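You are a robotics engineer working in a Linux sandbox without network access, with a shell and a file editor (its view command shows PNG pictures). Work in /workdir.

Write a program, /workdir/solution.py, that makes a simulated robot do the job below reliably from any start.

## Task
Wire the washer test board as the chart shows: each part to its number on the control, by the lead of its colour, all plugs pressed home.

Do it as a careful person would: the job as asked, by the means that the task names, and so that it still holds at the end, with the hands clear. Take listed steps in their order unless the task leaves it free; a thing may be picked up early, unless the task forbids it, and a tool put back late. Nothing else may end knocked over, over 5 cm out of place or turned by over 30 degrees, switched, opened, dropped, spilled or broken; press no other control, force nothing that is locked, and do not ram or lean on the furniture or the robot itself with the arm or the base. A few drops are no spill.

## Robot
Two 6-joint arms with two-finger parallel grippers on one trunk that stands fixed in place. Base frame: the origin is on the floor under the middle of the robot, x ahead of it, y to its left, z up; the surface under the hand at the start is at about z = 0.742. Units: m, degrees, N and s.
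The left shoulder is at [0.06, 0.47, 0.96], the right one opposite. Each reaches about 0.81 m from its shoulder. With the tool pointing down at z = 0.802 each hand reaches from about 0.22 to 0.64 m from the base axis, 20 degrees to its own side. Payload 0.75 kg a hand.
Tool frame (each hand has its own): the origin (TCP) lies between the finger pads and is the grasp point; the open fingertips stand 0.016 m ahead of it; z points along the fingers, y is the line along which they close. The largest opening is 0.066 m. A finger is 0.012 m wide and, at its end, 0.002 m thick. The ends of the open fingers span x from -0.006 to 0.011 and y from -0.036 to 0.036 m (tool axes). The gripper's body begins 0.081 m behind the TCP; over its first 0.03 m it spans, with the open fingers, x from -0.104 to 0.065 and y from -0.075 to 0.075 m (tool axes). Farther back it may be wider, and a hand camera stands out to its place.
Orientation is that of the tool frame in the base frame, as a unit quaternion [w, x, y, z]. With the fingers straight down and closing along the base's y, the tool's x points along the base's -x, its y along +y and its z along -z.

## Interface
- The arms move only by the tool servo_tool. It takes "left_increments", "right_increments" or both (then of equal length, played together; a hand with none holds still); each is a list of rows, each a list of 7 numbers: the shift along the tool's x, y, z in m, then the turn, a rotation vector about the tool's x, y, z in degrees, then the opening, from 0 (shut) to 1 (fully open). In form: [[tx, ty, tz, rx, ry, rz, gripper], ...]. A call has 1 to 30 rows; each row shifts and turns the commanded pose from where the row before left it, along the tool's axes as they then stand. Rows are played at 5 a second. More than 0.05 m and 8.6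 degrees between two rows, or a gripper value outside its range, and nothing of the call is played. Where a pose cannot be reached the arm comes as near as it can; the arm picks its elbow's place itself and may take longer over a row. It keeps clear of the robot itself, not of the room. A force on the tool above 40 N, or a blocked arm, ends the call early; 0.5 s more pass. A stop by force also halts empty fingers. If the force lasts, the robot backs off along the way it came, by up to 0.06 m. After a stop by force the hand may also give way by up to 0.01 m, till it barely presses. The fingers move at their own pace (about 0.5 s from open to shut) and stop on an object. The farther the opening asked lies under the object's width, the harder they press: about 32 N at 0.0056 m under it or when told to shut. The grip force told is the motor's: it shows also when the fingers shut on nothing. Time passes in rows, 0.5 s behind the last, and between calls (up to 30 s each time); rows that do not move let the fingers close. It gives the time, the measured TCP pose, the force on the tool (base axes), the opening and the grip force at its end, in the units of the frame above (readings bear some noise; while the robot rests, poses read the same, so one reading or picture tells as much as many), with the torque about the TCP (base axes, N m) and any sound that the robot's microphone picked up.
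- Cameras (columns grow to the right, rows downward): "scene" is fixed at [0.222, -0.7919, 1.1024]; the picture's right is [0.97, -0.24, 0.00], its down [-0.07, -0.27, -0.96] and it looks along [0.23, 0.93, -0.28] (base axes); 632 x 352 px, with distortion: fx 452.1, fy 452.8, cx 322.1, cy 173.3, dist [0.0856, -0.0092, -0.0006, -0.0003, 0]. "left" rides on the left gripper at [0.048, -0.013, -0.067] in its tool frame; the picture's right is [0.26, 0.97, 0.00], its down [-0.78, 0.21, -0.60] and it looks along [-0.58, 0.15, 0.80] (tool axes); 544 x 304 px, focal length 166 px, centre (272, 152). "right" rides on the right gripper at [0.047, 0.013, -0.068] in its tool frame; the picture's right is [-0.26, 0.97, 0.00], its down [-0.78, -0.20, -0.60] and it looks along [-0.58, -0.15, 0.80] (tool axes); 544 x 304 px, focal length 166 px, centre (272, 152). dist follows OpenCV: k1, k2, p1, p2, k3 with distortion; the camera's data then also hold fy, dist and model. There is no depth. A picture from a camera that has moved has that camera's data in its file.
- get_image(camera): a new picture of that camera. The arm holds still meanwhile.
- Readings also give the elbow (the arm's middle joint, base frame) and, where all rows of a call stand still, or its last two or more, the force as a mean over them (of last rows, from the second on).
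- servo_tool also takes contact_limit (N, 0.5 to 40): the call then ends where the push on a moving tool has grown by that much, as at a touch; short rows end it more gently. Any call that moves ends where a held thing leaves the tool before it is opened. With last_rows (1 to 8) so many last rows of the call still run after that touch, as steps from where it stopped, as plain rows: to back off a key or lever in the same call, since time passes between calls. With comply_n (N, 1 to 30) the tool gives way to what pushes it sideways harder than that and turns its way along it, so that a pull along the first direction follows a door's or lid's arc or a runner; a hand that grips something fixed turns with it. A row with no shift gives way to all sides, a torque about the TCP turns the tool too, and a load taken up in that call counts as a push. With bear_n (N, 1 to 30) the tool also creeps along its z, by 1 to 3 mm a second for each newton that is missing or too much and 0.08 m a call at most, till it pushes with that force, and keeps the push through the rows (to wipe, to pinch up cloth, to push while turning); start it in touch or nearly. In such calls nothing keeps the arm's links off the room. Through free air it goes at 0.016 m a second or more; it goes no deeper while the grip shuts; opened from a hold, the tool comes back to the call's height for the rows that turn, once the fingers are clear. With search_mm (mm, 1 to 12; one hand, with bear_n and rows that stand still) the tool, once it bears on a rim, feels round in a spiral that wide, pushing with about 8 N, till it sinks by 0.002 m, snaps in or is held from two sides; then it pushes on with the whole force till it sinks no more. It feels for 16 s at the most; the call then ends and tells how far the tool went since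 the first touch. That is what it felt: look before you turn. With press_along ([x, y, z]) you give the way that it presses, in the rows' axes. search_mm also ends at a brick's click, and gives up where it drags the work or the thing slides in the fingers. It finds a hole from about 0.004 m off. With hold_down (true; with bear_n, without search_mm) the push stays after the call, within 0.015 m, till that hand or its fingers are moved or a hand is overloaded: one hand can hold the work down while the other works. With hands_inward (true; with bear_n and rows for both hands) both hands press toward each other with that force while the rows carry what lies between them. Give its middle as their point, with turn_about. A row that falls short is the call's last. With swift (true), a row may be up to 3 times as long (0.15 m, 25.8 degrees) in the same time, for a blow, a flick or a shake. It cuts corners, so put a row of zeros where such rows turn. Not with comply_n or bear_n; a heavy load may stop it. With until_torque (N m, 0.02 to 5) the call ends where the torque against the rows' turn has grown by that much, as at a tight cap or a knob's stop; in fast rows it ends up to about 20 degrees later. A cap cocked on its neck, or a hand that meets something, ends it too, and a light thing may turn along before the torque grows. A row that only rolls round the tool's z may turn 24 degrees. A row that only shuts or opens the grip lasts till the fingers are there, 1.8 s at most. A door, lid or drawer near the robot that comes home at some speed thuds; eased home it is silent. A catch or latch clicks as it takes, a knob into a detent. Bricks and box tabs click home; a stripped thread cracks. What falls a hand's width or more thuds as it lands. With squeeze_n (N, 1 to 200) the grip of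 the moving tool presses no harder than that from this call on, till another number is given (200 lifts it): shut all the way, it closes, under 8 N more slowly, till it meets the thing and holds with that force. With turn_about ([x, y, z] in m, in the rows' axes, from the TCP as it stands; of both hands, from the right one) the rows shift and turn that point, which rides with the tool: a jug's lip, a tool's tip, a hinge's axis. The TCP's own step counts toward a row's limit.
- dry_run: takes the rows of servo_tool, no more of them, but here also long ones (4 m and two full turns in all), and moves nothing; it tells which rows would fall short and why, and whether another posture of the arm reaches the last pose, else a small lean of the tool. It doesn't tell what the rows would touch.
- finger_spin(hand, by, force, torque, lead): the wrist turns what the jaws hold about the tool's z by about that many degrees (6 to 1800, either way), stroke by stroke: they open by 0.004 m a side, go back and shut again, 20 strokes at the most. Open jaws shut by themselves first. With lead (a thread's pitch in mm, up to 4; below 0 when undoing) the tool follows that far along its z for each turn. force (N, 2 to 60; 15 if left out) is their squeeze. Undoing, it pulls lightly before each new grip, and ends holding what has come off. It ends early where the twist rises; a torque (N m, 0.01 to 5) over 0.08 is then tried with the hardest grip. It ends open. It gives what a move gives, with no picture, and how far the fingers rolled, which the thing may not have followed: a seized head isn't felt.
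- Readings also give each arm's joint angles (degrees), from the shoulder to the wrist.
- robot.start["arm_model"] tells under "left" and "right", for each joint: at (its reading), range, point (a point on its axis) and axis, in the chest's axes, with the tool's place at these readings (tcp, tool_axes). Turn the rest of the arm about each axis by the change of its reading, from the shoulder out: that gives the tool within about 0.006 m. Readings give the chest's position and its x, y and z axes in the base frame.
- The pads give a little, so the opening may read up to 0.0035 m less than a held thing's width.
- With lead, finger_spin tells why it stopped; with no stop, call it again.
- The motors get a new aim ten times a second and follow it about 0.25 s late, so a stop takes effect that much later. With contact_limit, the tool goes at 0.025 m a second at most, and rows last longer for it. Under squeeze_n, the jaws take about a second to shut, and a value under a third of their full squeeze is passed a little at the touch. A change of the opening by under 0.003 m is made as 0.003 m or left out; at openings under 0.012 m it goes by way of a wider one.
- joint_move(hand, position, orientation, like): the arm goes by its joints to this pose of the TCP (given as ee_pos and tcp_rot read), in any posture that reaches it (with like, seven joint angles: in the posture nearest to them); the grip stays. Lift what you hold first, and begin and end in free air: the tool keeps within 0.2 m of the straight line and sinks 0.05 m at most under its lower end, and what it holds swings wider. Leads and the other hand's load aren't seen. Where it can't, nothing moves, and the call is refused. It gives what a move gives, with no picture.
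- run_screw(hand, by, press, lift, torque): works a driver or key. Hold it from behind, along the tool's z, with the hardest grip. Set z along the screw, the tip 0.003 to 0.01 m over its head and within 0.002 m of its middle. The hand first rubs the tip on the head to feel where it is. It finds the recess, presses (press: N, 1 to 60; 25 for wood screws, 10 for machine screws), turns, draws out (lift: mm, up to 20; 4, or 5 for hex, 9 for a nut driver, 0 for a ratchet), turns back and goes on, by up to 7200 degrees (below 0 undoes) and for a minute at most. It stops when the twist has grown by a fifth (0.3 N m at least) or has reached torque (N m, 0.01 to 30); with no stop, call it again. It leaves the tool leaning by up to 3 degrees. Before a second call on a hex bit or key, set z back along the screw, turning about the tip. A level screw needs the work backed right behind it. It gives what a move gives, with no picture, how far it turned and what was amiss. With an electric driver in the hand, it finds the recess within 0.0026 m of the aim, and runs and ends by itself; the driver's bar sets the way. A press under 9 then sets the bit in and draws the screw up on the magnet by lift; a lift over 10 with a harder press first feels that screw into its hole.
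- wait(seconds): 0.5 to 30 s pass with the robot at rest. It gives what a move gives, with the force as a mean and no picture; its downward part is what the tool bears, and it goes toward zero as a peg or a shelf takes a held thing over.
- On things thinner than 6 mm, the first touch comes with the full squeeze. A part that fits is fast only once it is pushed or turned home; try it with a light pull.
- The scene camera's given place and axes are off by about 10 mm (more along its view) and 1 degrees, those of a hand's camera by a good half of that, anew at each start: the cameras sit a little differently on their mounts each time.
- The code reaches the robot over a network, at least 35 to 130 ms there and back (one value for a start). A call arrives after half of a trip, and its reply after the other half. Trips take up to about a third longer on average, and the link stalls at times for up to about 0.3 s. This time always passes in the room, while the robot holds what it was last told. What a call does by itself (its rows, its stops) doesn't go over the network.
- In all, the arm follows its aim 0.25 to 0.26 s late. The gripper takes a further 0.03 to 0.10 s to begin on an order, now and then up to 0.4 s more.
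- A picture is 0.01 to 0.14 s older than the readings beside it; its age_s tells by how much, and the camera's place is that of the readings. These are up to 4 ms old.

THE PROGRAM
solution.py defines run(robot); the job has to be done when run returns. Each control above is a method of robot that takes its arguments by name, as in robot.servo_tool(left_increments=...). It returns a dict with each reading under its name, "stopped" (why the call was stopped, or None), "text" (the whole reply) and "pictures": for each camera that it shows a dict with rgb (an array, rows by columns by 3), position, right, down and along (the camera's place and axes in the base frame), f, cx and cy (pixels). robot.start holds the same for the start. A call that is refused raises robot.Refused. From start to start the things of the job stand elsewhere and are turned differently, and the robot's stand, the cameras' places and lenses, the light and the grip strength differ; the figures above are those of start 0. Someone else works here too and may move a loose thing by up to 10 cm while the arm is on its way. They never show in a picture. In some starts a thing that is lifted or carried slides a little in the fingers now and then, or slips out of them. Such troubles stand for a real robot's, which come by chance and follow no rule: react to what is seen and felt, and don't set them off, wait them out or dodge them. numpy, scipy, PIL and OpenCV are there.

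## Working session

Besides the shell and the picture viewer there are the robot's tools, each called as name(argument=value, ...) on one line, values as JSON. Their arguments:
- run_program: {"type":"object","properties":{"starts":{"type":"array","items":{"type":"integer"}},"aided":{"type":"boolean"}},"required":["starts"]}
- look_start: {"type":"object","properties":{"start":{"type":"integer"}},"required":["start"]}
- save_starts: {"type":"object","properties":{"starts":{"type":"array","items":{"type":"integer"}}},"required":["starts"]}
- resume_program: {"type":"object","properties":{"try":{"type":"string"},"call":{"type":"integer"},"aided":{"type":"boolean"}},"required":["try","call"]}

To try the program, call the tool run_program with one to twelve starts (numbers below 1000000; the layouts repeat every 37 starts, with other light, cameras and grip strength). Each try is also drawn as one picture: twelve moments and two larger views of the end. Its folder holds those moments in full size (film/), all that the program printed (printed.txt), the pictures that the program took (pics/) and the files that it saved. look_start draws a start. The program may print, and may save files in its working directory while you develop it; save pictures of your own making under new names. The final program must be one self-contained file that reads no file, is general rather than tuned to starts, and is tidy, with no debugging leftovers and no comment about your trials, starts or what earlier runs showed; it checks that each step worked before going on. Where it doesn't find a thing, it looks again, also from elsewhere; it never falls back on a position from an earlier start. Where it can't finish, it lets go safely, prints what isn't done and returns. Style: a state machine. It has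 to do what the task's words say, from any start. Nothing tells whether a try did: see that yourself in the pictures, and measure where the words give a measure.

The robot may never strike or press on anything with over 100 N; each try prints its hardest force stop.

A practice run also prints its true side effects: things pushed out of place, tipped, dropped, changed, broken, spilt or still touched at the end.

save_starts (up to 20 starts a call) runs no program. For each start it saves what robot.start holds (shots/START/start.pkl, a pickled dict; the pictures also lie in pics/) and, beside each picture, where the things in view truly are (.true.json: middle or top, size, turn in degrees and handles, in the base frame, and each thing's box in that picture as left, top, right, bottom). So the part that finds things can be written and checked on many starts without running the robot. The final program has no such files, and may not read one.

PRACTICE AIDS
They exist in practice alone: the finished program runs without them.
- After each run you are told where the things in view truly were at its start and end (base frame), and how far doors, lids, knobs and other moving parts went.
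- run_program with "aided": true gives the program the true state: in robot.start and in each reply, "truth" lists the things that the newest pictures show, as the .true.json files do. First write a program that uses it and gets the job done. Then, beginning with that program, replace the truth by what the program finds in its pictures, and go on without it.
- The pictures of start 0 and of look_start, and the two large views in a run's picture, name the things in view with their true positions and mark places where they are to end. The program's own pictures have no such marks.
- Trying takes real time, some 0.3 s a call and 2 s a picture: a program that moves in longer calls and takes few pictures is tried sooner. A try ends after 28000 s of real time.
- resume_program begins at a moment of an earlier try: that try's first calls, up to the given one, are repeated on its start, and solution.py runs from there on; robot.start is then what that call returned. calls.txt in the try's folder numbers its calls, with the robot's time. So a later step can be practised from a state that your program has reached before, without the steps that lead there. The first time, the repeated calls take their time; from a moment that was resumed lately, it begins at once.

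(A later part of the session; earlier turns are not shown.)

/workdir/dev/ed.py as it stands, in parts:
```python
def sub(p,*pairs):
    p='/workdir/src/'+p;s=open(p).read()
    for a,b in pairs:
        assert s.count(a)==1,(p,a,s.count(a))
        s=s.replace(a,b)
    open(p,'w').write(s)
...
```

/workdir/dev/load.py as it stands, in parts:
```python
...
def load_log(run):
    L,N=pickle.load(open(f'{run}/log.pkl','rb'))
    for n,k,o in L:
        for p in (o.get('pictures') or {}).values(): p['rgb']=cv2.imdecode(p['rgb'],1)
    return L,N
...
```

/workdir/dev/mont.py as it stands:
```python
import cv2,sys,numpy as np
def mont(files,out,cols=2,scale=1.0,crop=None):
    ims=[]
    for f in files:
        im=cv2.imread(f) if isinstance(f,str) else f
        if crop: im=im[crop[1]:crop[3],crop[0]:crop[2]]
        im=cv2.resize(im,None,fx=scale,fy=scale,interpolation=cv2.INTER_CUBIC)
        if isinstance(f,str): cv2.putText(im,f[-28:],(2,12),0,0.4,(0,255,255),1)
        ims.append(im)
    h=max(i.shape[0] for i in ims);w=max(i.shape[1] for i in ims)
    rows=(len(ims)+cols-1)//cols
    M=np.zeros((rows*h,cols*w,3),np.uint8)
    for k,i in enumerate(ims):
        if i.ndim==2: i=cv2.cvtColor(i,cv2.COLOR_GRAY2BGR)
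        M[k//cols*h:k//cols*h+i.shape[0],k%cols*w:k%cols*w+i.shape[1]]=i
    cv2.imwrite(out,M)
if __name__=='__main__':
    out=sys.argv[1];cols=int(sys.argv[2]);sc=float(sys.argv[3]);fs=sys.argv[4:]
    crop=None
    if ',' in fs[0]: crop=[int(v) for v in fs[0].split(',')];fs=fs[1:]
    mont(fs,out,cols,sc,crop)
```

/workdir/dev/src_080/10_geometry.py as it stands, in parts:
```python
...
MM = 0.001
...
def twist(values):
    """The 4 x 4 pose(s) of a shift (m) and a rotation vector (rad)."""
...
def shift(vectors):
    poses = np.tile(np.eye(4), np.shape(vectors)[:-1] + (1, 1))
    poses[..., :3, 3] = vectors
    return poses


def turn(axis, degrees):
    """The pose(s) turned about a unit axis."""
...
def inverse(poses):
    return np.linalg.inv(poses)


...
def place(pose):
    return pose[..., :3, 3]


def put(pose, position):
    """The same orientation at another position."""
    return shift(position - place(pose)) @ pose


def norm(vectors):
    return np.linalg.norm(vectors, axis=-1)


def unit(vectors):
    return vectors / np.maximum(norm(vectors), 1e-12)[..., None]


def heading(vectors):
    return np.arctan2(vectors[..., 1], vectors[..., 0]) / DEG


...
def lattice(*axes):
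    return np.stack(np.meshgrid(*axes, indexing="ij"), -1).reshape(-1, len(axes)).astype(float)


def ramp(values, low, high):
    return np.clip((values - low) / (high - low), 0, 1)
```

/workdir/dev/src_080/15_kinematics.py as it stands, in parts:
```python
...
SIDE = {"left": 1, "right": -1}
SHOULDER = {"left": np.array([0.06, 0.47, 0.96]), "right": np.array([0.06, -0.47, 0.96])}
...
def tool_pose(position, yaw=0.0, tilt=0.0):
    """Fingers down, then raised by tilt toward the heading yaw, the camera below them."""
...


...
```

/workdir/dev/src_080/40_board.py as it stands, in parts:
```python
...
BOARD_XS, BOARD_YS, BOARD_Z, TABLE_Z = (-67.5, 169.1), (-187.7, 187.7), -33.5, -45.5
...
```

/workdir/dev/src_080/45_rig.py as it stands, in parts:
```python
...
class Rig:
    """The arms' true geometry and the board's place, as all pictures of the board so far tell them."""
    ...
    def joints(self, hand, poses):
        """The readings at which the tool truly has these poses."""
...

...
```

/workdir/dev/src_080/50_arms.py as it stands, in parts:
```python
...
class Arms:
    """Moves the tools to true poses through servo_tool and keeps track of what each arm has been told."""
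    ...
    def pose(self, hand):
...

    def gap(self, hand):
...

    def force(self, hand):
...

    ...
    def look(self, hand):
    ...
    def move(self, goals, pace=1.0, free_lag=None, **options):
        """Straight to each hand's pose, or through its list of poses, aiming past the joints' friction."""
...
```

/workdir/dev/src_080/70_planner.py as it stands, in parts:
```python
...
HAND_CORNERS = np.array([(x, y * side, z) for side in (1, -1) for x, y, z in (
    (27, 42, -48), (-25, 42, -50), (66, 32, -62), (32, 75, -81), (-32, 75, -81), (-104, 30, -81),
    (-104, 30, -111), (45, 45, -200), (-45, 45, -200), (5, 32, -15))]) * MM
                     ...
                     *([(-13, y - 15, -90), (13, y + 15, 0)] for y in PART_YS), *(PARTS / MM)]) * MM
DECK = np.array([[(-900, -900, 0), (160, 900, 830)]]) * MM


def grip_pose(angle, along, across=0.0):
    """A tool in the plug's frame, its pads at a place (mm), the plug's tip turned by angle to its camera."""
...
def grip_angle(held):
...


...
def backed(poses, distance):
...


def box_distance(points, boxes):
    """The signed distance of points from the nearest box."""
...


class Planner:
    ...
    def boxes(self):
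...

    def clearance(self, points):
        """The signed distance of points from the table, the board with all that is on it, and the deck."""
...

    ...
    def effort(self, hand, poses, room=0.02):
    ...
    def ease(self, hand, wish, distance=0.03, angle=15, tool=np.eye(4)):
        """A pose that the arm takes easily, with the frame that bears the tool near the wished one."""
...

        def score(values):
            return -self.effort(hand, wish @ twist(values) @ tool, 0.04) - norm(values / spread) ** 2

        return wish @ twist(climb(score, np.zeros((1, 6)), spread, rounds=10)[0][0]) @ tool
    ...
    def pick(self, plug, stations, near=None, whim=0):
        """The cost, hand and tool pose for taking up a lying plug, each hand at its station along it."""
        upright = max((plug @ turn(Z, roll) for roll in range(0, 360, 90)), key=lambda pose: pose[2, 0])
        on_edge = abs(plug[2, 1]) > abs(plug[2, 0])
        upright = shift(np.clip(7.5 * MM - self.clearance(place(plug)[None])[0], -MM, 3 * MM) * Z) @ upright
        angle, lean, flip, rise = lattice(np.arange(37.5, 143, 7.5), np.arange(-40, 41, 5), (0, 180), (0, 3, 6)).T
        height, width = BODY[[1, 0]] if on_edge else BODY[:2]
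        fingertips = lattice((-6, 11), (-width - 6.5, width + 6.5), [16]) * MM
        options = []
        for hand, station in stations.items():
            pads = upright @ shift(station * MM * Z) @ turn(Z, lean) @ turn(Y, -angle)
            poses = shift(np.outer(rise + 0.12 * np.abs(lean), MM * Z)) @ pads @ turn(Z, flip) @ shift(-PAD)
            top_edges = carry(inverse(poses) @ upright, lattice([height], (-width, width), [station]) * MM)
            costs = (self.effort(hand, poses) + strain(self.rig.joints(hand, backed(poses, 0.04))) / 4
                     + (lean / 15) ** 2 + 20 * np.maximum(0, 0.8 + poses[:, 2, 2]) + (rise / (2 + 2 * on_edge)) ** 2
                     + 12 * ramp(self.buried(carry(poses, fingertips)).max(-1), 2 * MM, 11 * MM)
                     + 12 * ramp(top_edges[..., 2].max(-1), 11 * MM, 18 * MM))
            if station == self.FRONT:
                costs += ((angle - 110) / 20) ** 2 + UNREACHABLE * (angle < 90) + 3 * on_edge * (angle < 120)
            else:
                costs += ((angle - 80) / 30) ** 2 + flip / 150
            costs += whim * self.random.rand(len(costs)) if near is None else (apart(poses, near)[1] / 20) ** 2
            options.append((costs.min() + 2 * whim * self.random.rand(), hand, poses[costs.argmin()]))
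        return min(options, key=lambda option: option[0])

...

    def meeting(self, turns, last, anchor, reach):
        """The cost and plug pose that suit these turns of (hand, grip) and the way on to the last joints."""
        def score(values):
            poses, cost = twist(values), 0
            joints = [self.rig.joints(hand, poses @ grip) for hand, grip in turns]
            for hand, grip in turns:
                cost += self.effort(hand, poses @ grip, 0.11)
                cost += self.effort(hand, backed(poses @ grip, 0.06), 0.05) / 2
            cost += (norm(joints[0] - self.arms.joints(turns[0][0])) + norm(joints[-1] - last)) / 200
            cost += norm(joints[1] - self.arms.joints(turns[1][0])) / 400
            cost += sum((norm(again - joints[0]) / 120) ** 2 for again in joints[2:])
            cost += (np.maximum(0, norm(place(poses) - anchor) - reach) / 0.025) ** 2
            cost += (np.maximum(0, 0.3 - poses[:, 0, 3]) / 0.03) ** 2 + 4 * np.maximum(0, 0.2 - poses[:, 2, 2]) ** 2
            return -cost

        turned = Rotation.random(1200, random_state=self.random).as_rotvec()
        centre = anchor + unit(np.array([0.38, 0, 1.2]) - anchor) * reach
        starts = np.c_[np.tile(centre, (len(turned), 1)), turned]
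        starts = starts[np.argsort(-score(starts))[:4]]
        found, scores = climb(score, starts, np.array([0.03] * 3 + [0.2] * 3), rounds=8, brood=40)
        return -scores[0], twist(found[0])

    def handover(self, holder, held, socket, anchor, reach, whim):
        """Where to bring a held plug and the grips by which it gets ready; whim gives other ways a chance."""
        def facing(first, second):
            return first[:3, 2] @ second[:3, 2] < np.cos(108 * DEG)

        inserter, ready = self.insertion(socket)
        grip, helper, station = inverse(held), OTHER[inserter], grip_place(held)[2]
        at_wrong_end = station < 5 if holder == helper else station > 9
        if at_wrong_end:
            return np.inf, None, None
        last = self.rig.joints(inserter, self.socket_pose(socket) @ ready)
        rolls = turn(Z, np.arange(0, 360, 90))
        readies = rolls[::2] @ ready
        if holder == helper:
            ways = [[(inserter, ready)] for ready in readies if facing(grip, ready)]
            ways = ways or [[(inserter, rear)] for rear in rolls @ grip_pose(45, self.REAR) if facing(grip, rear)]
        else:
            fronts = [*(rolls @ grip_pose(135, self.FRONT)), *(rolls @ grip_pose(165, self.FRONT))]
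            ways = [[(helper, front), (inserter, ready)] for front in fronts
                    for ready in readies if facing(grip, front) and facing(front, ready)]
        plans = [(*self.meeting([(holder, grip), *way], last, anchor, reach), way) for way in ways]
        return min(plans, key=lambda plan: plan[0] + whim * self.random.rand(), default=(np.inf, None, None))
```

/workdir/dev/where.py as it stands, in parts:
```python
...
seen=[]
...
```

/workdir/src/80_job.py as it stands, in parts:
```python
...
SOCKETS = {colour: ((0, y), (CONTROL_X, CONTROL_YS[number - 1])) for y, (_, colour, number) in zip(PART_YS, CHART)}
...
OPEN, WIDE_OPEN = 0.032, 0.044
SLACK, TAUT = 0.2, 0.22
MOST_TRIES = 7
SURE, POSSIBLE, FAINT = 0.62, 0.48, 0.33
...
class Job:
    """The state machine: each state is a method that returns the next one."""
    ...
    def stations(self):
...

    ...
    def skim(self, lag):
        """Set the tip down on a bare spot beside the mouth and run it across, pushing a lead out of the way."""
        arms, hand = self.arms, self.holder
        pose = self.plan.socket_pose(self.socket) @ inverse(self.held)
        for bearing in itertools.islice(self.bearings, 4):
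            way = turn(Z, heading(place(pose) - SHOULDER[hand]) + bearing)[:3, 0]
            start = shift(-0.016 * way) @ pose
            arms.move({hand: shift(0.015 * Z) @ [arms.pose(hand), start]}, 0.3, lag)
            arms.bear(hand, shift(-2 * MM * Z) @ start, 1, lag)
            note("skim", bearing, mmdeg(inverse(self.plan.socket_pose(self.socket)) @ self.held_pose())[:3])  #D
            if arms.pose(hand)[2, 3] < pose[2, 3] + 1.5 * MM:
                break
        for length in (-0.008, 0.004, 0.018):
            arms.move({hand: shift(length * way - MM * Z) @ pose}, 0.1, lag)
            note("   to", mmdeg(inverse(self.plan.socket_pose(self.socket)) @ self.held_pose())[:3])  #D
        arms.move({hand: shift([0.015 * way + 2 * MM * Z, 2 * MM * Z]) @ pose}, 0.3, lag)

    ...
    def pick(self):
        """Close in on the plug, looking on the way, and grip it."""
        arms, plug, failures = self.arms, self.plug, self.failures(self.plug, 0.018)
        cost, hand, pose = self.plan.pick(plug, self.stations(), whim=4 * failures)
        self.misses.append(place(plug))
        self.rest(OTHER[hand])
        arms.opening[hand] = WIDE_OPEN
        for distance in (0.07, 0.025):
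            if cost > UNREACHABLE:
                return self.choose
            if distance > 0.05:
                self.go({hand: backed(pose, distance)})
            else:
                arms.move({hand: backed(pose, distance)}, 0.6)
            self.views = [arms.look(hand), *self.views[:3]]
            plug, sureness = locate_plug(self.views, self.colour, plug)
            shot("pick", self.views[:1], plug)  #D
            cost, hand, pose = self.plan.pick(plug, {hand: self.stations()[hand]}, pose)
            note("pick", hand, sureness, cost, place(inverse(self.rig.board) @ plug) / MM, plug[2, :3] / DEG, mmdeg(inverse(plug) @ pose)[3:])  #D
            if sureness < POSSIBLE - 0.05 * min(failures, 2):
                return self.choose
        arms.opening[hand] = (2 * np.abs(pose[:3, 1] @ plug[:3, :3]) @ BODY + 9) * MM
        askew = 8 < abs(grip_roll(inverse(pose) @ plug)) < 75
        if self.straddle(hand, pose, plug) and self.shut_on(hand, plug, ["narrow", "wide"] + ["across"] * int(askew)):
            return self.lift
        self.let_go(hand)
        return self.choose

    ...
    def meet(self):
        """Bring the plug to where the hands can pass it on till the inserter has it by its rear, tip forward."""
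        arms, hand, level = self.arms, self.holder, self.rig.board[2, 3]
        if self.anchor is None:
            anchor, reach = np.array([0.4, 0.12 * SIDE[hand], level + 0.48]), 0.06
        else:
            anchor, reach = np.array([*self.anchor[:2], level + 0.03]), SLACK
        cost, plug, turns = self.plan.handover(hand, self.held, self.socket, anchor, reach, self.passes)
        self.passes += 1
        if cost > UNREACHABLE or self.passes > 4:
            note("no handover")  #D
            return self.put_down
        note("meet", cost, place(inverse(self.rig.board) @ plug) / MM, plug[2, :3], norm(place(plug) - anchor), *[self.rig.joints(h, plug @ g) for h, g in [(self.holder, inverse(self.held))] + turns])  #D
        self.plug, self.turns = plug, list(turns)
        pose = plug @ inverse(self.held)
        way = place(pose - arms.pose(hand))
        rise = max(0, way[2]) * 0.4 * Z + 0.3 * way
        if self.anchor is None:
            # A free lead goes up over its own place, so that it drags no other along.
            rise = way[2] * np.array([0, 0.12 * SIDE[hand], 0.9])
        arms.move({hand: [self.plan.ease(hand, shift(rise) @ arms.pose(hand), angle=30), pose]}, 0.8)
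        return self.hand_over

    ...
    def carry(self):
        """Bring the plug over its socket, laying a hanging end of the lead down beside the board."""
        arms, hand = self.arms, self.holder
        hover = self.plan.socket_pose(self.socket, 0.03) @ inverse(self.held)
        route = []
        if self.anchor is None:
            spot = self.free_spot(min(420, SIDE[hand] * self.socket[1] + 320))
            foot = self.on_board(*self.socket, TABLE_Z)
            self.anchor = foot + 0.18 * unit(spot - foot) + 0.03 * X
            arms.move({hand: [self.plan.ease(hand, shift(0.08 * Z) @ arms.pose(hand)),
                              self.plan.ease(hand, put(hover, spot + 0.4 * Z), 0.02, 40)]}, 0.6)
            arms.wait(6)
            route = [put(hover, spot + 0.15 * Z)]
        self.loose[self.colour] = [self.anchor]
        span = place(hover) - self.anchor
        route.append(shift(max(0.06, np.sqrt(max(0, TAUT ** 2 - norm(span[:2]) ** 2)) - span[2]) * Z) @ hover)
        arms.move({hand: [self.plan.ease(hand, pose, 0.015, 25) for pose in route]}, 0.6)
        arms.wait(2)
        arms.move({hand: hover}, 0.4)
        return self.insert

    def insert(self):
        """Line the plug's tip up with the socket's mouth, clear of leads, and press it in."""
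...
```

```bash
cd /workdir && python3 - <<'E'
exec(open('dev/load.py').read())
L,N=load_log('runs/085_start2012');S=[n for n in N if n[0]=='state' and n[2]<=403];d=pickle.loads(S[-1][3]);rig=Rig();vars(rig).update(d['rig']);B=inverse(rig.board)
a=Arms.__new__(Arms);a.rig=rig
for i in (401,403):
    a.reply=L[i][2];P=a.pose('right');print(i,a.joints('right').round(),place(B@P)/MM,'z',(B@P)[:3,2],'x',(B@P)[:3,0],a.force('right'),a.gap('right'));
print(L[403][2]['text'][:500]);print(np.array(L[403][1]['right_increments']).round(3))
a.reply=L[401][2];P=backed(a.pose('right'),-0.035);print((carry(B@P,HAND_CORNERS)/MM).round().T);print(rig.board[:3,3])
ims=[L[i][2]['pictures']['right']['rgb'][...,::-1] for i in (346,348,402,408)]
cv2.imwrite('view/a.png',cv2.resize(np.vstack([np.hstack(ims[:2]),np.hstack(ims[2:])]),None,fx=1.3,fy=1.3))
E
```

```text
401 [ 60.  48.  68. -23.  93.   5.] [  28.926 -144.814   45.51 ] z [ 0.114 -0.548 -0.829] x [-0.473 -0.763  0.44 ] [-3.9 -3.8 19.5] 0.0428
403 [ 59.  47.  69. -25.  91.   6.] [  32.997 -146.363   44.283] z [ 0.139 -0.538 -0.831] x [-0.483 -0.77   0.418] [-1.8 -0.8  4.4] 0.0436
time: 702.7
left_ee_pos: [0.2967, 0.3851, 1.0207]
left_tcp_rot: [0.003, -0.004, 1.0, 0.019]
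left_contact_force: [0.8, 0.5, 1.0]
left_ft_torque: [-0.05, 0.04, 0.01]
left_finger_gap: 0.0659
left_gripper_force: 0.0
left_joint angles: [21.4, -19.4, 0.0, 117.5, -2.1, 82.5, 22.1]
left_elbow: [0.02, 0.4859, 1.2631]
right_ee_pos: [0.3571, -0.1291, 0.8264]
right_tcp_rot: [-0.084, -0.471, 0.826, -0.299]
right_contact_force: [-1.8, -0.8, 4.4]
right_ft_torque: [0.14, 0.18, -0.02]
right_finger_gap: 0.0436
ri
[[ 0.001  0.001  0.011 -0.066  0.836  0.094  0.667]
 [ 0.001  0.002  0.021 -0.183  1.614  0.234  0.667]
 [ 0.     0.002  0.021 -0.254  1.537  0.297  0.667]
 [-0.     0.001  0.011 -0.154  0.741  0.173  0.667]]
[[ -22.    2.  -33.  -57.  -27.   47.   43.  -50.   -8.    1.   51.   76.   23.   74.  104.   99.   96.   28.   71.   57.]
 [-144. -103. -169. -118.  -70.  -30.  -14.  -73.   -5. -149. -173. -132. -191. -170. -121.  -50.  -34. -104.  -35. -171.]
 [  54.   32.   86.   72.   44.   28.   52.  186.  147.   20.   83.   61.  108.  124.   96.   48.   73.  218.  178.   42.]]
[0.326 0.021 0.781]
```

View /workdir/view/a.png

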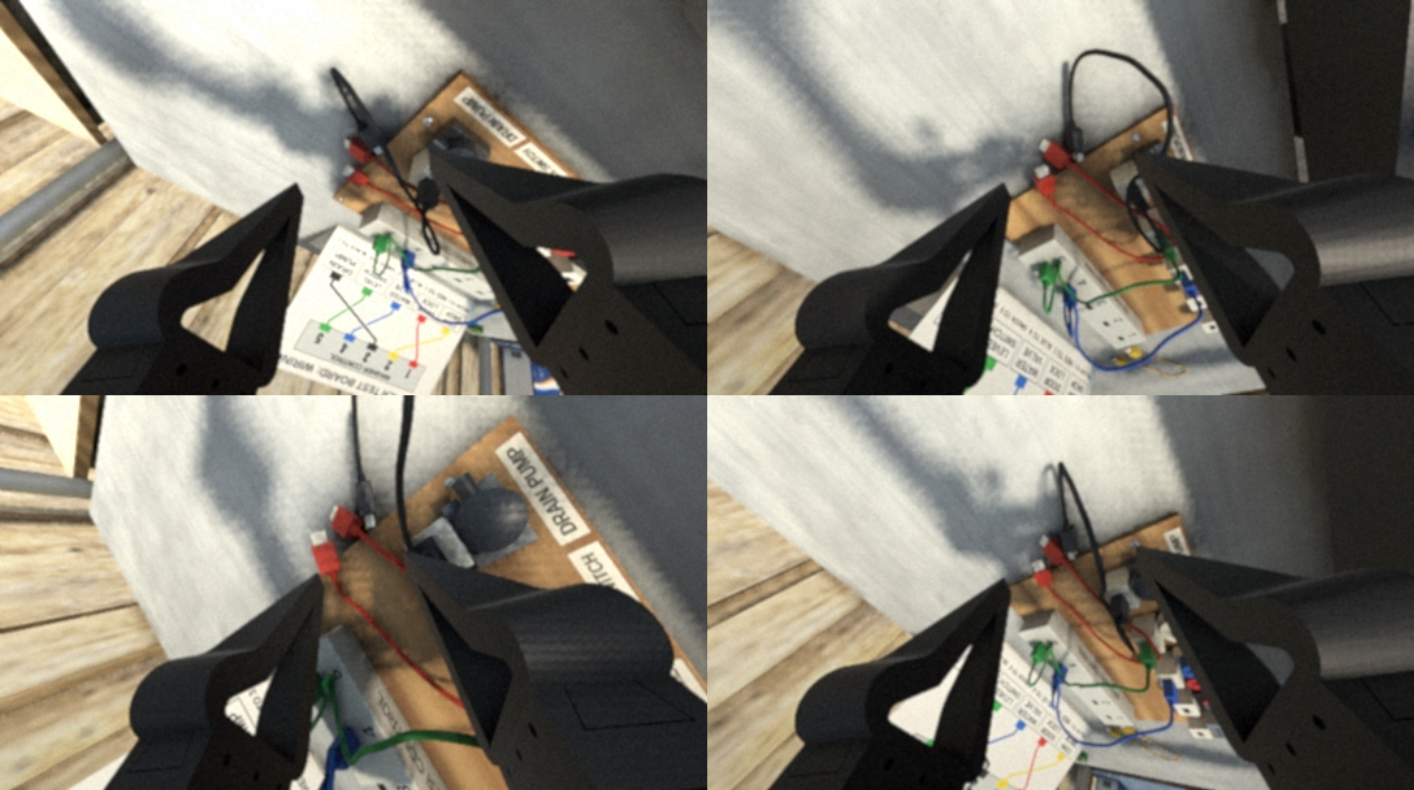

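```bash
cd /workdir && python3 dev/where.py 085_start2012 red 0 340 | head; python3 dev/where.py 085_start2012 green 40 140 | grep -v hand_over | head -14; python3 dev/along.py '085*' | cut -c1-200; cat > dev/land.py <<'E'
"""where the laid-down end lands"""
exec(open('/workdir/dev/load.py').read())
from multiprocessing import Pool
def one(r):
    try: L,N=pickle.load(open(r+'/log.pkl','rb'))
    except Exception: return []
    S=[n for n in N if n[0]=='state'];out=[]
    for s,nx in zip(S,S[1:]):
        if s[1]!='carry': continue
        d=pickle.loads(s[3]);B=inverse(d['rig']['board']);j=d['job']
        if j['anchor'] is not None: continue
        def low(i):
            P=[carry(B,np.array([t['centre']]))[0]/MM for t in L[i][2].get('truth') or [] if t['name']==j['colour']+' plug']
            return sorted(P,key=lambda p:p[2]) if len(P)==2 else None
        w=[i for i in range(s[2]+1,nx[2]+1) if L[i][0]=='wait']
        if not w or nx[2]+4>=len(L): continue
        a,b=low(w[0]),low(nx[2]+3)
        if a and b: out.append((r[5:],j['colour'],j['socket'][0]>0,*a[0],*a[1],*b[0],SIDE[j['holder']]))
    return out
R=sorted(sum([glob.glob('runs/'+g) for g in sys.argv[1:]],[]))
with Pool(4) as p: A=sum(p.map(one,R),[])
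im=np.full((900,1100,3),255,np.uint8);px=lambda x,y:(int(550-y*1.1),int(520-x*1.6))
cv2.rectangle(im,px(-67,187),px(169,-187),(150,200,220),-1)
C=dict(green=(0,160,0),blue=(255,80,0),black=(0,0,0),red=(0,0,255),yellow=(0,190,220))
for c,pair in SOCKETS.items():
    for s in pair: cv2.rectangle(im,px(s[0]-8,s[1]-10),px(s[0]+8,s[1]+10),C[c],2)
for a in A: cv2.circle(im,px(a[9],a[10]),4,C[a[1]],-1);cv2.circle(im,px(a[3],a[4]),3,C[a[1]],1)
cv2.imwrite('view/a.png',im[60:760])
for c in C:
    M=np.array([a[3:12] for a in A if a[1]==c])
    if len(M): print(c,len(M),'swing',(M[:,:2]-M[:,3:5]).mean(0).round(),(M[:,:2]-M[:,3:5]).std(0).round(),'land',M[:,6:8].mean(0).round(),M[:,6:8].std(0).round(),'hand',M[:,3:5].mean(0).round())
E
python3 dev/land.py '06[4-9]*' '07*' '085*'
```

```text
0 [] [ -35 -235  -39] [  13 -237  -39]
128 ['pick'] [ -35 -235  -39] [  22 -224  -39]
132 ['lift'] [ -35 -233  -39] [  27 -216   16]
134 ['meet'] [ -33 -197  -30] [  74 -113  195]
135 ['meet'] [ -20 -197  -31] [  72 -110  196]
136 ['hand_over'] [  -4 -198  -31] [  72 -110  196]
141 ['hand_over'] [  46 -206  -34] [  72 -191  -20]
40 ['survey'] [  68 -296  -39] [ 116 -287  -39]
64 ['lift'] [  68 -296  -39] [ 117 -292   20]
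66 ['meet'] [ 71 -76 101] [  86 -114  427]
85 ['carry'] [  49 -384   77] [  -5 -397  338]
86 ['carry'] [  26 -426   67] [  -5 -397  337]
87 ['carry'] [  21 -263  -32] [ -5 -75 110]
89 ['carry'] [  25 -260  -35] [ -3 -70  53]
91 ['insert'] [  25 -260  -36] [ -3 -71  33]
92 ['insert'] [  25 -260  -36] [ -4 -71  24]
95 ['insert'] [  25 -260  -36] [ -4 -72  18]
97 ['insert'] [  25 -260  -36] [ -3 -72  12]
132 ['lift'] [  26 -252   24] [ -3 -72  12]
134 ['meet'] [ 61 -82 211] [ -3 -72  12]
12 runs
085_start2007 L9 red@68(green,meet) d40 z1
085_start2012 L14 red@132(green,lift) d61 z55; red@135(green,meet) d41 z8
085_start2015 L17 red@65(green,meet) d106 z5
085_start2026 L28 yellow@450(red,carry) d52 z0
085_start2033 L35 black@232(blue,meet) d46 z4
green 58 swing [ 36. -27.] [10.  4.] land [  48. -273.] [38. 25.] hand [  -2. -395.]
blue 66 swing [10. 27.] [ 9. 40.] land [ 131. -193.] [ 61. 138.] hand [  80. -311.]
black 67 swing [11. 35.] [ 8. 32.] land [  31. -274.] [44. 54.] hand [  -2. -420.]
red 66 swing [  9. -32.] [ 7. 36.] land [ 41. 222.] [47. 33.] hand [ -2. 394.]
yellow 51 swing [43. 23.] [6. 7.] land [ 46. 341.] [18. 28.] hand [  0. 422.]
```

View /workdir/view/a.png

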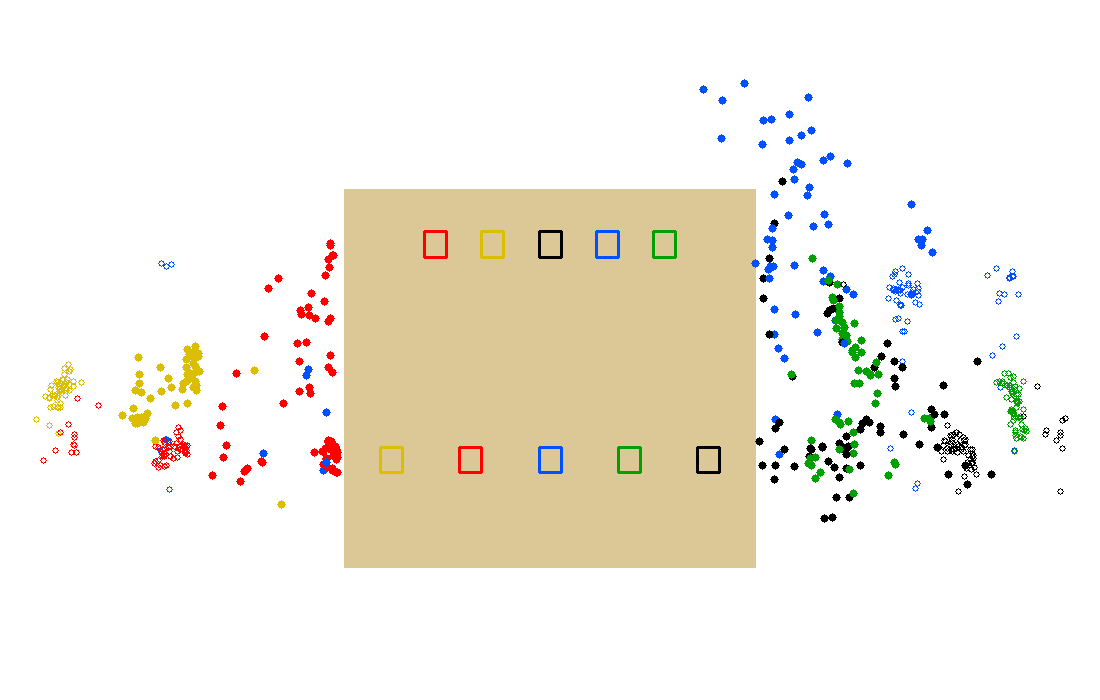

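```bash
cd /workdir && sed -n 39,47p src/10_geometry.py && python3 - <<'E'
exec(open('dev/ed.py').read())
sub('80_job.py',("""            arms.move({hand: [self.plan.ease(hand, shift(0.08 * Z) @ arms.pose(hand)),
                              self.plan.ease(hand, put(hover, spot + 0.4 * Z), 0.02, 40)]}, 0.6)
""","""            # Leaning the plug lets the lead swing round past the fingers to the outer side, where it is to trail.
            ahead = put(turn(Y, 35) @ hover, spot + [0, -0.12 * SIDE[hand], 0.47])
            outward = put(turn(X, -40 * SIDE[hand]) @ hover, spot + [0, -0.02 * SIDE[hand], 0.41])
            wishes = (shift(0.06 * Z) @ arms.pose(hand), ahead, outward)
            arms.move({hand: [self.plan.ease(hand, wish, 0.02) for wish in wishes]}, 0.5)
"""))
sub('80_job.py',("arms.move({hand: backed(pose, distance)}, 0.6)\n            self.views","arms.move({hand: backed(pose, distance)}, 0.3)\n            self.views"))
sub('70_planner.py',("""        options = []
        for hand, station in stations.items():
            pads""","""        way_in = lattice([2], (-25, 25), (-10, -25, -40, -55)) * MM
        options = []
        for hand, station in stations.items():
            pads"""),("""                     + 12 * ramp(top_edges""","""                     + 15 * ramp(self.clearance(carry(poses, way_in)).min(-1), 12 * MM, 2 * MM)
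                     + 12 * ramp(top_edges"""))
E
cat > /tmp/stop_insert.txt <<'E'
def _ins(self):
    B=inverse(self.rig.board);self.arms.look(self.holder);self.arms.robot.get_image(camera='scene')
    for n,k,o in SPY.log[1:]:
        print(n,*[(carry(B,np.array([t['centre']]))[0]/MM).round().astype(int) for t in o.get('truth') or [] if t['name']==self.colour+' plug'],o.get(self.holder+'_joint angles',''))
Job.insert=_ins
_carry=Job.carry
def _c(self):
    self.arms.robot.get_image(camera='scene');return _carry(self)
Job.carry=_c
E
python3 dev/build.py --debug --set "$(cat /tmp/stop_insert.txt)" --resume runs/085_start2021 200
```

```text
def turn(axis, degrees):
    """The pose(s) turned about a unit axis."""
    angle = np.asarray(degrees, float)[..., None, None] * DEG
    cross = np.zeros((4, 4))
    cross[[2, 0, 1], [1, 2, 0]] = axis
    cross -= cross.T
    return np.eye(4) + np.sin(angle) * cross + (1 - np.cos(angle)) * (cross @ cross)


resume state runs/085_start2021 carry log index 199
1820 lines
```

resume_program(try="085_start2021", call=199, aided=true)

```text
start 2021: the program ran to its end; ended at 378 s after 9 calls; force stops 0; side effects: blue lead b is still touched; blue lead is still touched; picture: runs/086_start2021/film.png
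truly, at the start (base frame, m): yellow lead middle [0.483, 0.419, 0.738]; yellow plug middle [0.457, 0.317, 0.741], turned 179.0 degrees; yellow plug middle [0.505, 0.316, 0.741], turned 179.0 degrees; red lead middle [0.452, -0.284, 0.738]; red plug middle [0.364, -0.225, 0.741], turned 42.0 degrees; red plug middle [0.4, -0.192, 0.741], turned 43.0 degrees; blue lead middle [0.22, 0.426, 0.738]; blue plug middle [0.22, 0.32, 0.741], turned -167.0 degrees; blue plug middle [0.266, 0.331, 0.741], turned -167.0 degrees; green lead middle [0.447, -0.31, 0.741]; green plug middle [0.481, -0.21, 0.742], turned -32.0 degrees; green plug middle [0.522, -0.235, 0.742], turned -32.0 degrees; black lead middle [0.349, 0.421, 0.738]; black plug middle [0.341, 0.315, 0.741], turned -171.0 degrees; black plug middle [0.388, 0.322, 0.741], turned -171.0 degrees; wiring chart middle [0.642, 0.223, 0.868], turned -84.0 degrees
truly, at the end (base frame, m): yellow lead middle [0.483, 0.419, 0.738]; yellow plug middle [0.457, 0.317, 0.741], turned 179.0 degrees; yellow plug middle [0.505, 0.316, 0.741], turned 179.0 degrees; red lead middle [0.451, -0.284, 0.738]; red plug middle [0.364, -0.224, 0.741], turned 42.0 degrees; red plug middle [0.4, -0.192, 0.741], turned 42.0 degrees; blue lead middle [0.528, -0.007, 0.802]; blue plug middle [0.5, -0.138, 0.747], turned -12.0 degrees; blue plug middle [0.493, 0.02, 0.833], turned -84.0 degrees; green lead middle [0.464, 0.009, 0.813]; green plug middle [0.499, -0.033, 0.793], turned 97.0 degrees; black lead middle [0.349, 0.421, 0.738]; black plug middle [0.341, 0.315, 0.741], turned -171.0 degrees; black plug middle [0.388, 0.322, 0.741], turned -171.0 degrees; wiring chart middle [0.642, 0.223, 0.868], turned -84.0 degrees
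get_image [-62  55 103] [ 21  40 439] 
servo_tool [  5 -69 187] [  70 -187  413] [49.2, 14.8, 0.0, 48.8, -17.1, 82.2, 20.4]
servo_tool [  86 -259  114] [  83 -348  350] [10.5, -9.0, 0.0, 99.2, 40.0, 50.6, 2.9]
wait [  97 -315   96] [  83 -347  350] [10.5, -9.0, 0.0, 99.2, 40.1, 50.6, 2.9]
servo_tool [ 125 -210  -36] [134 -55 108] [55.2, 46.6, 0.0, 53.5, -26.4, 54.6, 59.6]
wait [ 125 -210  -36] [134 -54 109] [55.2, 46.6, 0.0, 53.4, -26.4, 54.6, 59.6]
servo_tool [ 126 -211  -33] [138 -53  53] [55.2, 56.5, 0.0, 43.9, -25.8, 60.0, 59.0]
get_image [ 126 -211  -33] [138 -53  53] 
get_image [ 126 -211  -33] [138 -53  53] 
Not done: the yellow lead is not plugged into the coin drop.
Not done: the yellow lead is not plugged into control 2.
Not done: the red lead is not plugged into the door lock.
Not done: the red lead is not plugged into control 1.
Not done: the blue lead is not plugged into the water valve.
Not done: the blue lead is not plugged into control 4.
Not done: the black lead is not plugged into the drain pump.
Not done: the black lead is not plugged into control 3.
real 55 s, cpu 0 s, pics 3, rss 106 MB
```

```bash
cd /workdir && python3 - <<'E'
exec(open('dev/load.py').read())
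L,N=load_log('runs/086_start2021');d=pickle.loads([n for n in N if n[0]=='state'][0][3]);rig=Rig();vars(rig).update(d['rig']);B=inverse(rig.board)
a=Arms.__new__(Arms);a.rig=rig
for n,k,o in L:
    if 'right_ee_pos' in o:
        a.reply=o;P=B@a.pose('right')@d['job']['held'];print(n,'rear',-P[:3,2].round(2),'y',P[:3,1].round(2),'tool z',(B@a.pose('right'))[:3,2].round(2),[( (carry(B,np.array([t['centre']]))[0]/MM).round(),np.array(t['size'])*1000) for t in o.get('truth',[]) if t['name']=='blue lead'])
ims=[cv2.resize(p['rgb'][...,::-1],(760,425),interpolation=cv2.INTER_CUBIC) for n,k,o in L[1:] if n=='get_image' for p in o['pictures'].values()]
L2,_=load_log('runs/085_start2021');ims.insert(1,cv2.resize(L2[198][2]['pictures']['right']['rgb'][...,::-1],(760,425)))
cv2.imwrite('view/a.png',np.vstack([np.hstack(ims[:2]),np.hstack(ims[2:4])]))
E
```

```text
Traceback (most recent call last):
  File "<stdin>", line 6, in <module>
KeyError: 'size'
```

View /workdir/view/a.png

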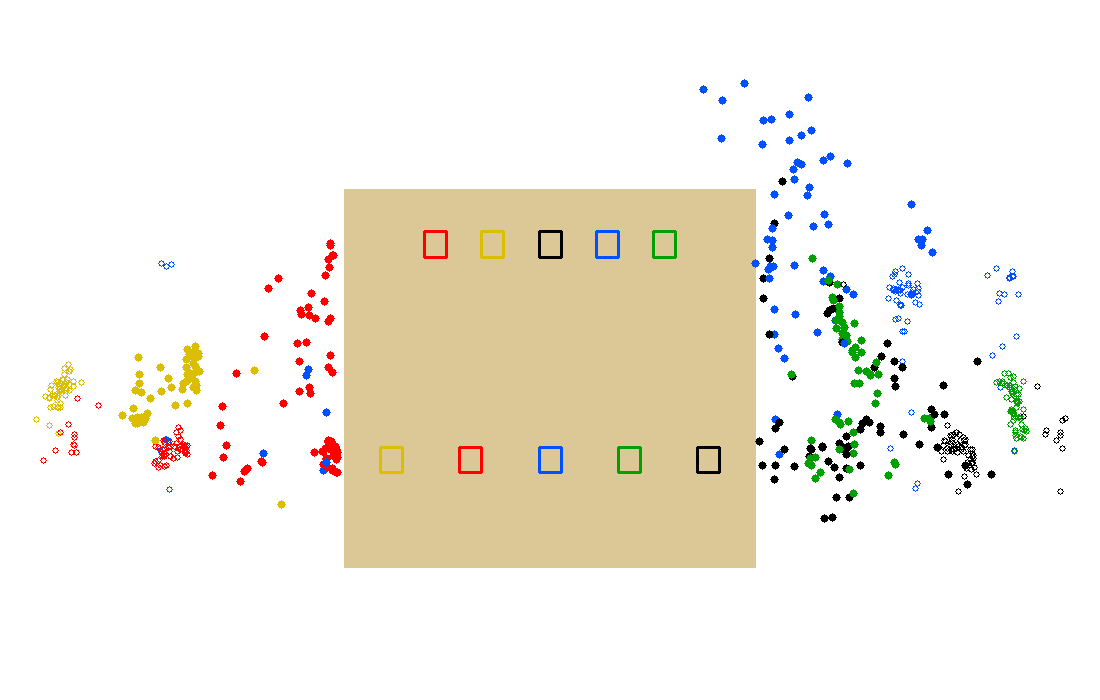

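```bash
cd /workdir && cat > dev/carrylook.py <<'E'
exec(open('dev/load.py').read())
L,N=load_log('runs/'+sys.argv[1]);d=pickle.loads([n for n in N if n[0]=='state'][0][3]);rig=Rig();vars(rig).update(d['rig']);B=inverse(rig.board);h=d['job']['holder']
a=Arms.__new__(Arms);a.rig=rig
for n,k,o in L:
    if 'right_ee_pos' in o:
        a.reply=o;P=B@a.pose(h)@d['job']['held'];print(n,'rear',-P[:3,2].round(2),'y',P[:3,1].round(2),'tool z',(B@a.pose(h))[:3,2].round(2))
ims=[cv2.resize(p['rgb'][...,::-1],(700,392),interpolation=cv2.INTER_CUBIC) for n,k,o in L[1:] if n=='get_image' for p in o['pictures'].values()]
L2,_=load_log('runs/085_start2021');ims.insert(1,cv2.resize(L2[198][2]['pictures']['right']['rgb'][...,::-1],(700,392)))
cv2.imwrite('view/b.png',np.vstack([np.hstack(ims[:2]),np.hstack(ims[2:4])]))
E
python3 dev/carrylook.py 086_start2021
```

```text
start rear [-0.98  0.12 -0.16] y [ 0.16  0.04 -0.99] tool z [0.89 0.42 0.16]
servo_tool rear [-0.12  0.04  0.99] y [-0.32  0.95 -0.07] tool z [ 0.6   0.14 -0.79]
servo_tool rear [-0.08 -0.65  0.76] y [-0.03  0.76  0.65] tool z [ 0.59  0.54 -0.61]
wait rear [-0.08 -0.65  0.76] y [-0.03  0.76  0.65] tool z [ 0.59  0.54 -0.61]
servo_tool rear [-0.06 -0.07  1.  ] y [-0.04  1.    0.07] tool z [ 0.57  0.08 -0.82]
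wait rear [-0.06 -0.07  1.  ] y [-0.04  1.    0.07] tool z [ 0.57  0.08 -0.82]
servo_tool rear [ 0. -0.  1.] y [-0.  1.  0.] tool z [ 0.52  0.   -0.85]
```

View /workdir/view/b.png

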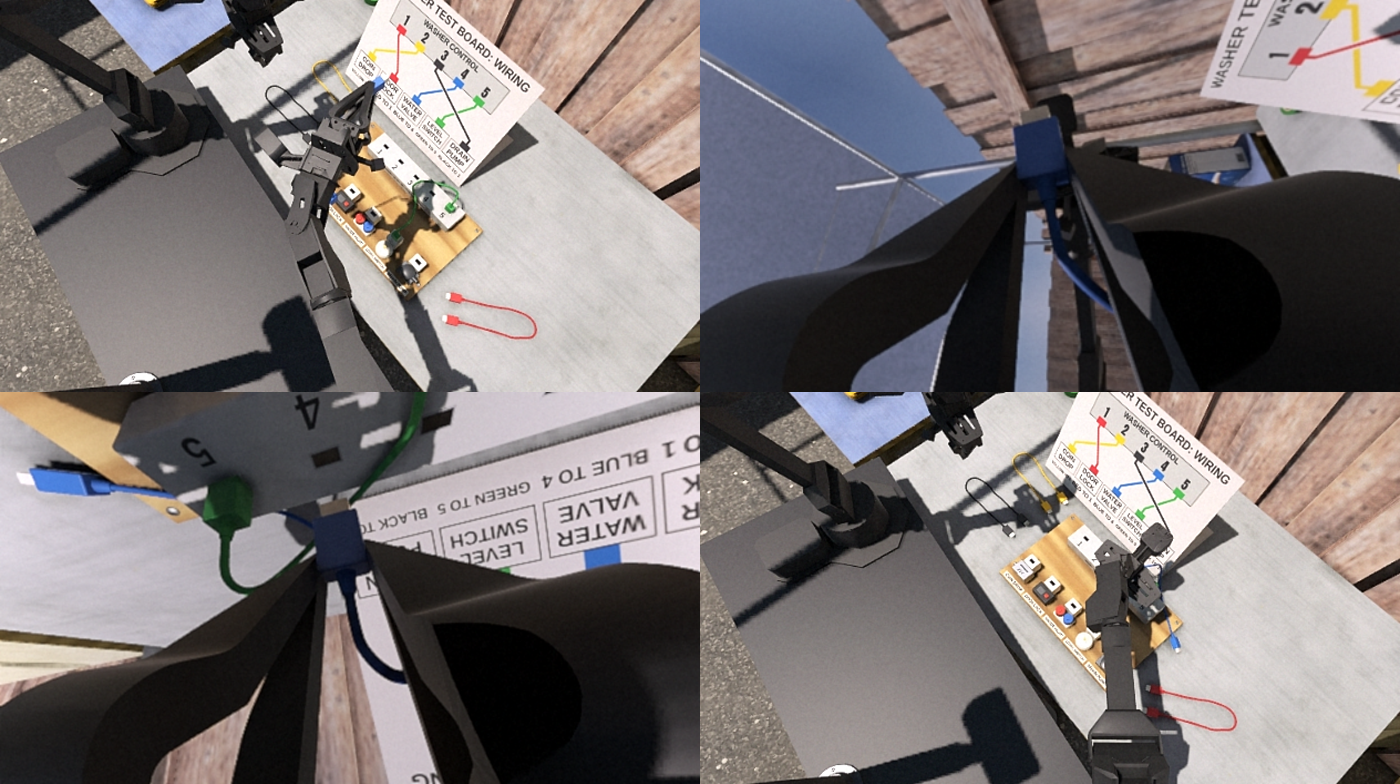

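```bash
cd /workdir && python3 - <<'E'
exec(open('dev/ed.py').read())
sub('80_job.py',("""            # Leaning the plug lets the lead swing round past the fingers to the outer side, where it is to trail.
            ahead = put(turn(Y, 35) @ hover, spot + [0, -0.12 * SIDE[hand], 0.47])
            outward = put(turn(X, -40 * SIDE[hand]) @ hover, spot + [0, -0.02 * SIDE[hand], 0.41])
            wishes = (shift(0.06 * Z) @ arms.pose(hand), ahead, outward)
            arms.move({hand: [self.plan.ease(hand, wish, 0.02) for wish in wishes]}, 0.5)
""","""            arms.move({hand: [self.plan.ease(hand, shift(0.08 * Z) @ arms.pose(hand)),
                              self.plan.ease(hand, put(hover, spot + 0.4 * Z), 0.02, 40)]}, 0.6)
"""),("""        arms, hand, level = self.arms, self.holder, self.rig.board[2, 3]
        if self.anchor is None:
            anchor, reach = np.array([0.4, 0.12 * SIDE[hand], level + 0.48]), 0.06
        else:
            anchor, reach = np.array([*self.anchor[:2], level + 0.03]), SLACK
        cost, plug, turns = self.plan.handover(hand, self.held, self.socket, anchor, reach, self.passes)
""","""        arms, hand = self.arms, self.holder
        cost, plug, turns = self.plan.handover(hand, self.held, self.socket, self.anchor, self.passes)
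"""),("SLACK, TAUT = 0.2, 0.22\n",""))
sub('70_planner.py',("DECK = np.array([[(-900, -900, 0), (160, 900, 830)]]) * MM\n","DECK = np.array([[(-900, -900, 0), (160, 900, 830)]]) * MM\n# How far from its anchor a lead's plug is handed over, and how far it is carried.\nSLACK, TAUT = 0.2, 0.22\n"),
("def meeting(self, turns, last, anchor, reach):","def meeting(self, turns, last, anchor):"),
("""        def score(values):
            poses, cost = twist(values), 0
""","""        (holder, _), (inserter, ready), level = turns[0], turns[-1], self.rig.board[2, 3]
        if anchor is None:
            pivot, reach = np.array([0.4, 0.12 * SIDE[inserter], level + 0.48]), 0.06
        else:
            pivot, reach = np.array([*anchor[:2], level + 0.03]), SLACK

        def score(values):
            poses, cost = twist(values), 0
"""),("norm(place(poses) - anchor) - reach)","norm(place(poses) - pivot) - reach)"),
("""            return -cost

""","""            if anchor is None:
                # A lead keeps the bend that it hangs in, and it is to trail to the inserter's own side.
                cost += 1.5 * (1 + SIDE[inserter] * (poses @ ready)[:, 2, 1])
            return -cost

"""),("centre = anchor + unit(np.array([0.38, 0, 1.2]) - anchor) * reach","centre = pivot + unit(np.array([0.38, 0, 1.2]) - pivot) * reach"),
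("socket, anchor, reach, whim)","socket, anchor, whim)"),("last, anchor, reach), way)","last, anchor), way)"),("(holder, _), (inserter, ready), level = turns[0], turns[-1],","(inserter, ready), level = turns[-1],"))
sub('80_job.py',("norm(place(plug) - anchor), ",""))
E
cat > dev/meet_test.py <<'E'
exec(open('/workdir/dev/load.py').read())
def note(*a): pass
def job_at(L,s):
    d=pickle.loads(s[3]);o=[o for _,_,o in L[:s[2]+1] if 'left_ee_pos' in o][-1]
    job=Job(type('R',(),dict(start=o)));vars(job.rig).update(d['rig']);vars(job.arms).update(d['arms']);se=d['job'].pop('seated');vars(job).update(d['job']);job.seated.update(se);return job
if __name__=='__main__' and 'meet_test' in sys.argv[0]:
  for r in sys.argv[1:]:
    L,N=pickle.load(open('runs/'+r+'/log.pkl','rb'))
    for s in [n for n in N if n[0]=='state' and n[1]=='meet']:
        j=job_at(L,s)
        if j.anchor is not None: continue
        c,P,t=j.plan.handover(j.holder,j.held,j.socket,None,0)
        if P is None: continue
        print(j.colour[:3],'%.1f'%c,int(grip_angle(j.held)),(place(P)*100).round().astype(int),'ax%.1f'%P[0,2],'side%.1f'%(SIDE[t[-1][0]]*(P@t[-1][1])[2,1]),j.arms.joints(j.holder).round().astype(int),*[j.rig.joints(h,P@g).round().astype(int) for h,g in [(j.holder,inverse(j.held))]+t])
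E
python3 dev/meet_test.py 085_start2021 085_start2012 085_start2033 085_start2010
```

```text
gre 2.8 78 [ 40  -6 125] ax-0.5 side-0.8 [ 22  39  80  10  59 141] [ 48   1  69   3  52 106] [ 42  25  70 115  56  16] [28 12 70 78 70 48]
blu 2.9 -105 [ 37  -6 127] ax-0.7 side-0.8 [ 44  15 126  -9  53 -24] [  42   25   54   91   59 -134] [ 29  16  79 109  80  25]
bla 3.1 -103 [ 37  -7 127] ax-0.6 side-0.7 [ 35  24 109 -15  55 -34] [  43   28   55  100   62 -133] [ 29  14  85 114  82  28]
red 3.0 -103 [ 37   7 127] ax-0.6 side-0.8 [ 51  29 101 -20  52 -66] [  42   28   51   97   64 -133] [ 30  14  83 112  79  26]
yel 2.8 74 [ 40   7 127] ax-0.5 side-0.8 [  9  29 102  21  53  88] [45  0 69 15 51 97] [ 43  24  66 111  51  21] [27 12 68 80 72 49]
gre 3.0 85 [ 41  -7 124] ax-0.5 side-0.8 [ 25  29  99   4  55 104] [ 49   4  65  -3  58 111] [ 44  26  68 114  54  17] [27 16 67 78 77 50]
blu 2.9 -102 [ 36  -7 127] ax-0.6 side-0.7 [ 50  25 111   0  67 -46] [  44   27   56   98   64 -134] [ 30  13  86 111  83  31]
bla 3.1 -102 [ 37  -7 127] ax-0.5 side-0.7 [ 36  27 105 -18  56 -42] [  43   30   54  100   66 -131] [ 31  13  87 113  80  31]
red 2.7 99 [ 36   8 124] ax-0.8 side-0.9 [  22   33  101   34   59 -118] [ 44  34  58 108  75  11] [28 15 75 87 87 25]
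yel 2.4 63 [ 39   7 126] ax-0.6 side-0.8 [ 13  29 105  32  41 103] [41 -2 77 33 48 77] [ 44  24  68 110  55  17] [29 11 72 77 73 43]
gre 2.9 82 [ 41  -7 125] ax-0.5 side-0.8 [ 13  39  77  11  64 108] [ 47   2  67   5  56 106] [ 43  25  67 111  54  16] [25 16 67 85 77 47]
blu 2.8 -113 [ 38  -6 128] ax-0.6 side-0.8 [ 61  24 110 -33  51 -66] [  42   28   51   91   64 -134] [ 28  15  79 111  79  29]
bla 2.9 -119 [ 37  -7 129] ax-0.5 side-0.7 [ 45  56  54  -9 102 -10] [  77   24   60 -110   56  124] [ 28   8  82 105  75  42]
red 2.6 104 [ 36   7 126] ax-0.7 side-0.9 [ 36  29  97 -10  64 132] [ 42  30  56 107  68  21] [28 14 75 93 84 25]
yel 3.1 88 [ 39   6 128] ax-0.6 side-0.8 [25 36 83  2 54 96] [ 52   2  63  -7  57 107] [ 43  20  69 110  49  21] [28 16 63 79 77 45]
gre 3.0 85 [ 40  -7 124] ax-0.5 side-0.8 [ 20  45  66   3  63 100] [ 50   4  63  -3  60 107] [ 44  24  70 116  53  14] [27 17 66 80 78 46]
blu 2.7 -112 [ 37  -7 128] ax-0.6 side-0.8 [ 59  32  94 -22  70 -50] [  43   26   51   90   59 -133] [ 29  12  80 104  77  29]
bla 3.1 -104 [ 36  -7 129] ax-0.5 side-0.7 [ 37  44  70  -9  79 -19] [  44   29   52  102   64 -136] [ 30  13  83 110  82  31]
red 3.1 -102 [ 37   7 127] ax-0.6 side-0.8 [ 36  36  85  -7  75 -22] [  43   28   52   94   66 -136] [ 30  16  81 112  84  22]
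yel 2.8 79 [ 39   6 126] ax-0.5 side-0.8 [ 23  43  70  -2  55 127] [ 50   2  65   1  56 105] [ 43  23  68 110  56  18] [28 13 68 80 73 45]
```

```bash
cd /workdir && cat > /tmp/t.py <<'E'
exec(open('/workdir/dev/meet_test.py').read())
L,N=pickle.load(open('runs/085_start2021/log.pkl','rb'))
s=[n for n in N if n[0]=='state' and n[1]=='rake' and n[2]==228][0];j=job_at(L,s);self=j.plan;plug=j.plug;stations=j.stations()
print((inverse(j.rig.board)@plug)[:3])
hand='right';outward, board = heading(place(plug) - SHOULDER[hand]), self.rig.board
behind, tilt = lattice((0, 0.035, 0.055), np.arange(0, 43, 3)).T
spots = carry(inverse(board) @ plug, -np.outer(behind, Z));spots = carry(board, spots * [1, 1, 0] + (TABLE_Z - 2) * MM * Z)
for way in turn(Z, outward + np.arange(105, 256, 25))[:, :3, 0]:
    tips = spots + np.linspace(-0.02, 0.08, 6)[:, None, None] * way
    poses = backed(tool_pose(tips[[0, -2]], outward, tilt), 0.016)
    room = box_distance(carry(inverse(board), tips[2:]), self.boxes()[1:]).min(0)
    e=self.effort(hand, poses).max(0) / 4
    print(round(heading(way)-heading(board[:,0])),e.reshape(3,-1).min(1).round(1),(30*ramp(room,0.024,0.01)).reshape(3,-1).min(1).round(1),round(self.pick(shift(0.06 * way) @ plug, stations)[0],1))
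E
python3 /tmp/t.py
```

```text
[[ 0.121  0.021  0.992  0.227]
 [-0.038 -0.999  0.026 -0.138]
 [ 0.992 -0.041 -0.12  -0.039]]
136 [2.1 3.  1.3] [30. 30. 30.] 25.0
161 [4.3 1.5 1.2] [30. 30. 30.] 43.5
-174 [2.8 2.2 1.5] [30. 30. 30.] 55.3
-149 [3.5 2.2 1.6] [30. 30. 30.] 107.5
-124 [2.8 2.  1.9] [ 5.5 30.  30. ] 108.9
-99 [2.1 1.8 2.9] [ 0.  14.3 30. ] 111.3
-74 [2.6 1.7 4.2] [ 0.  0. 30.] 115.5
```

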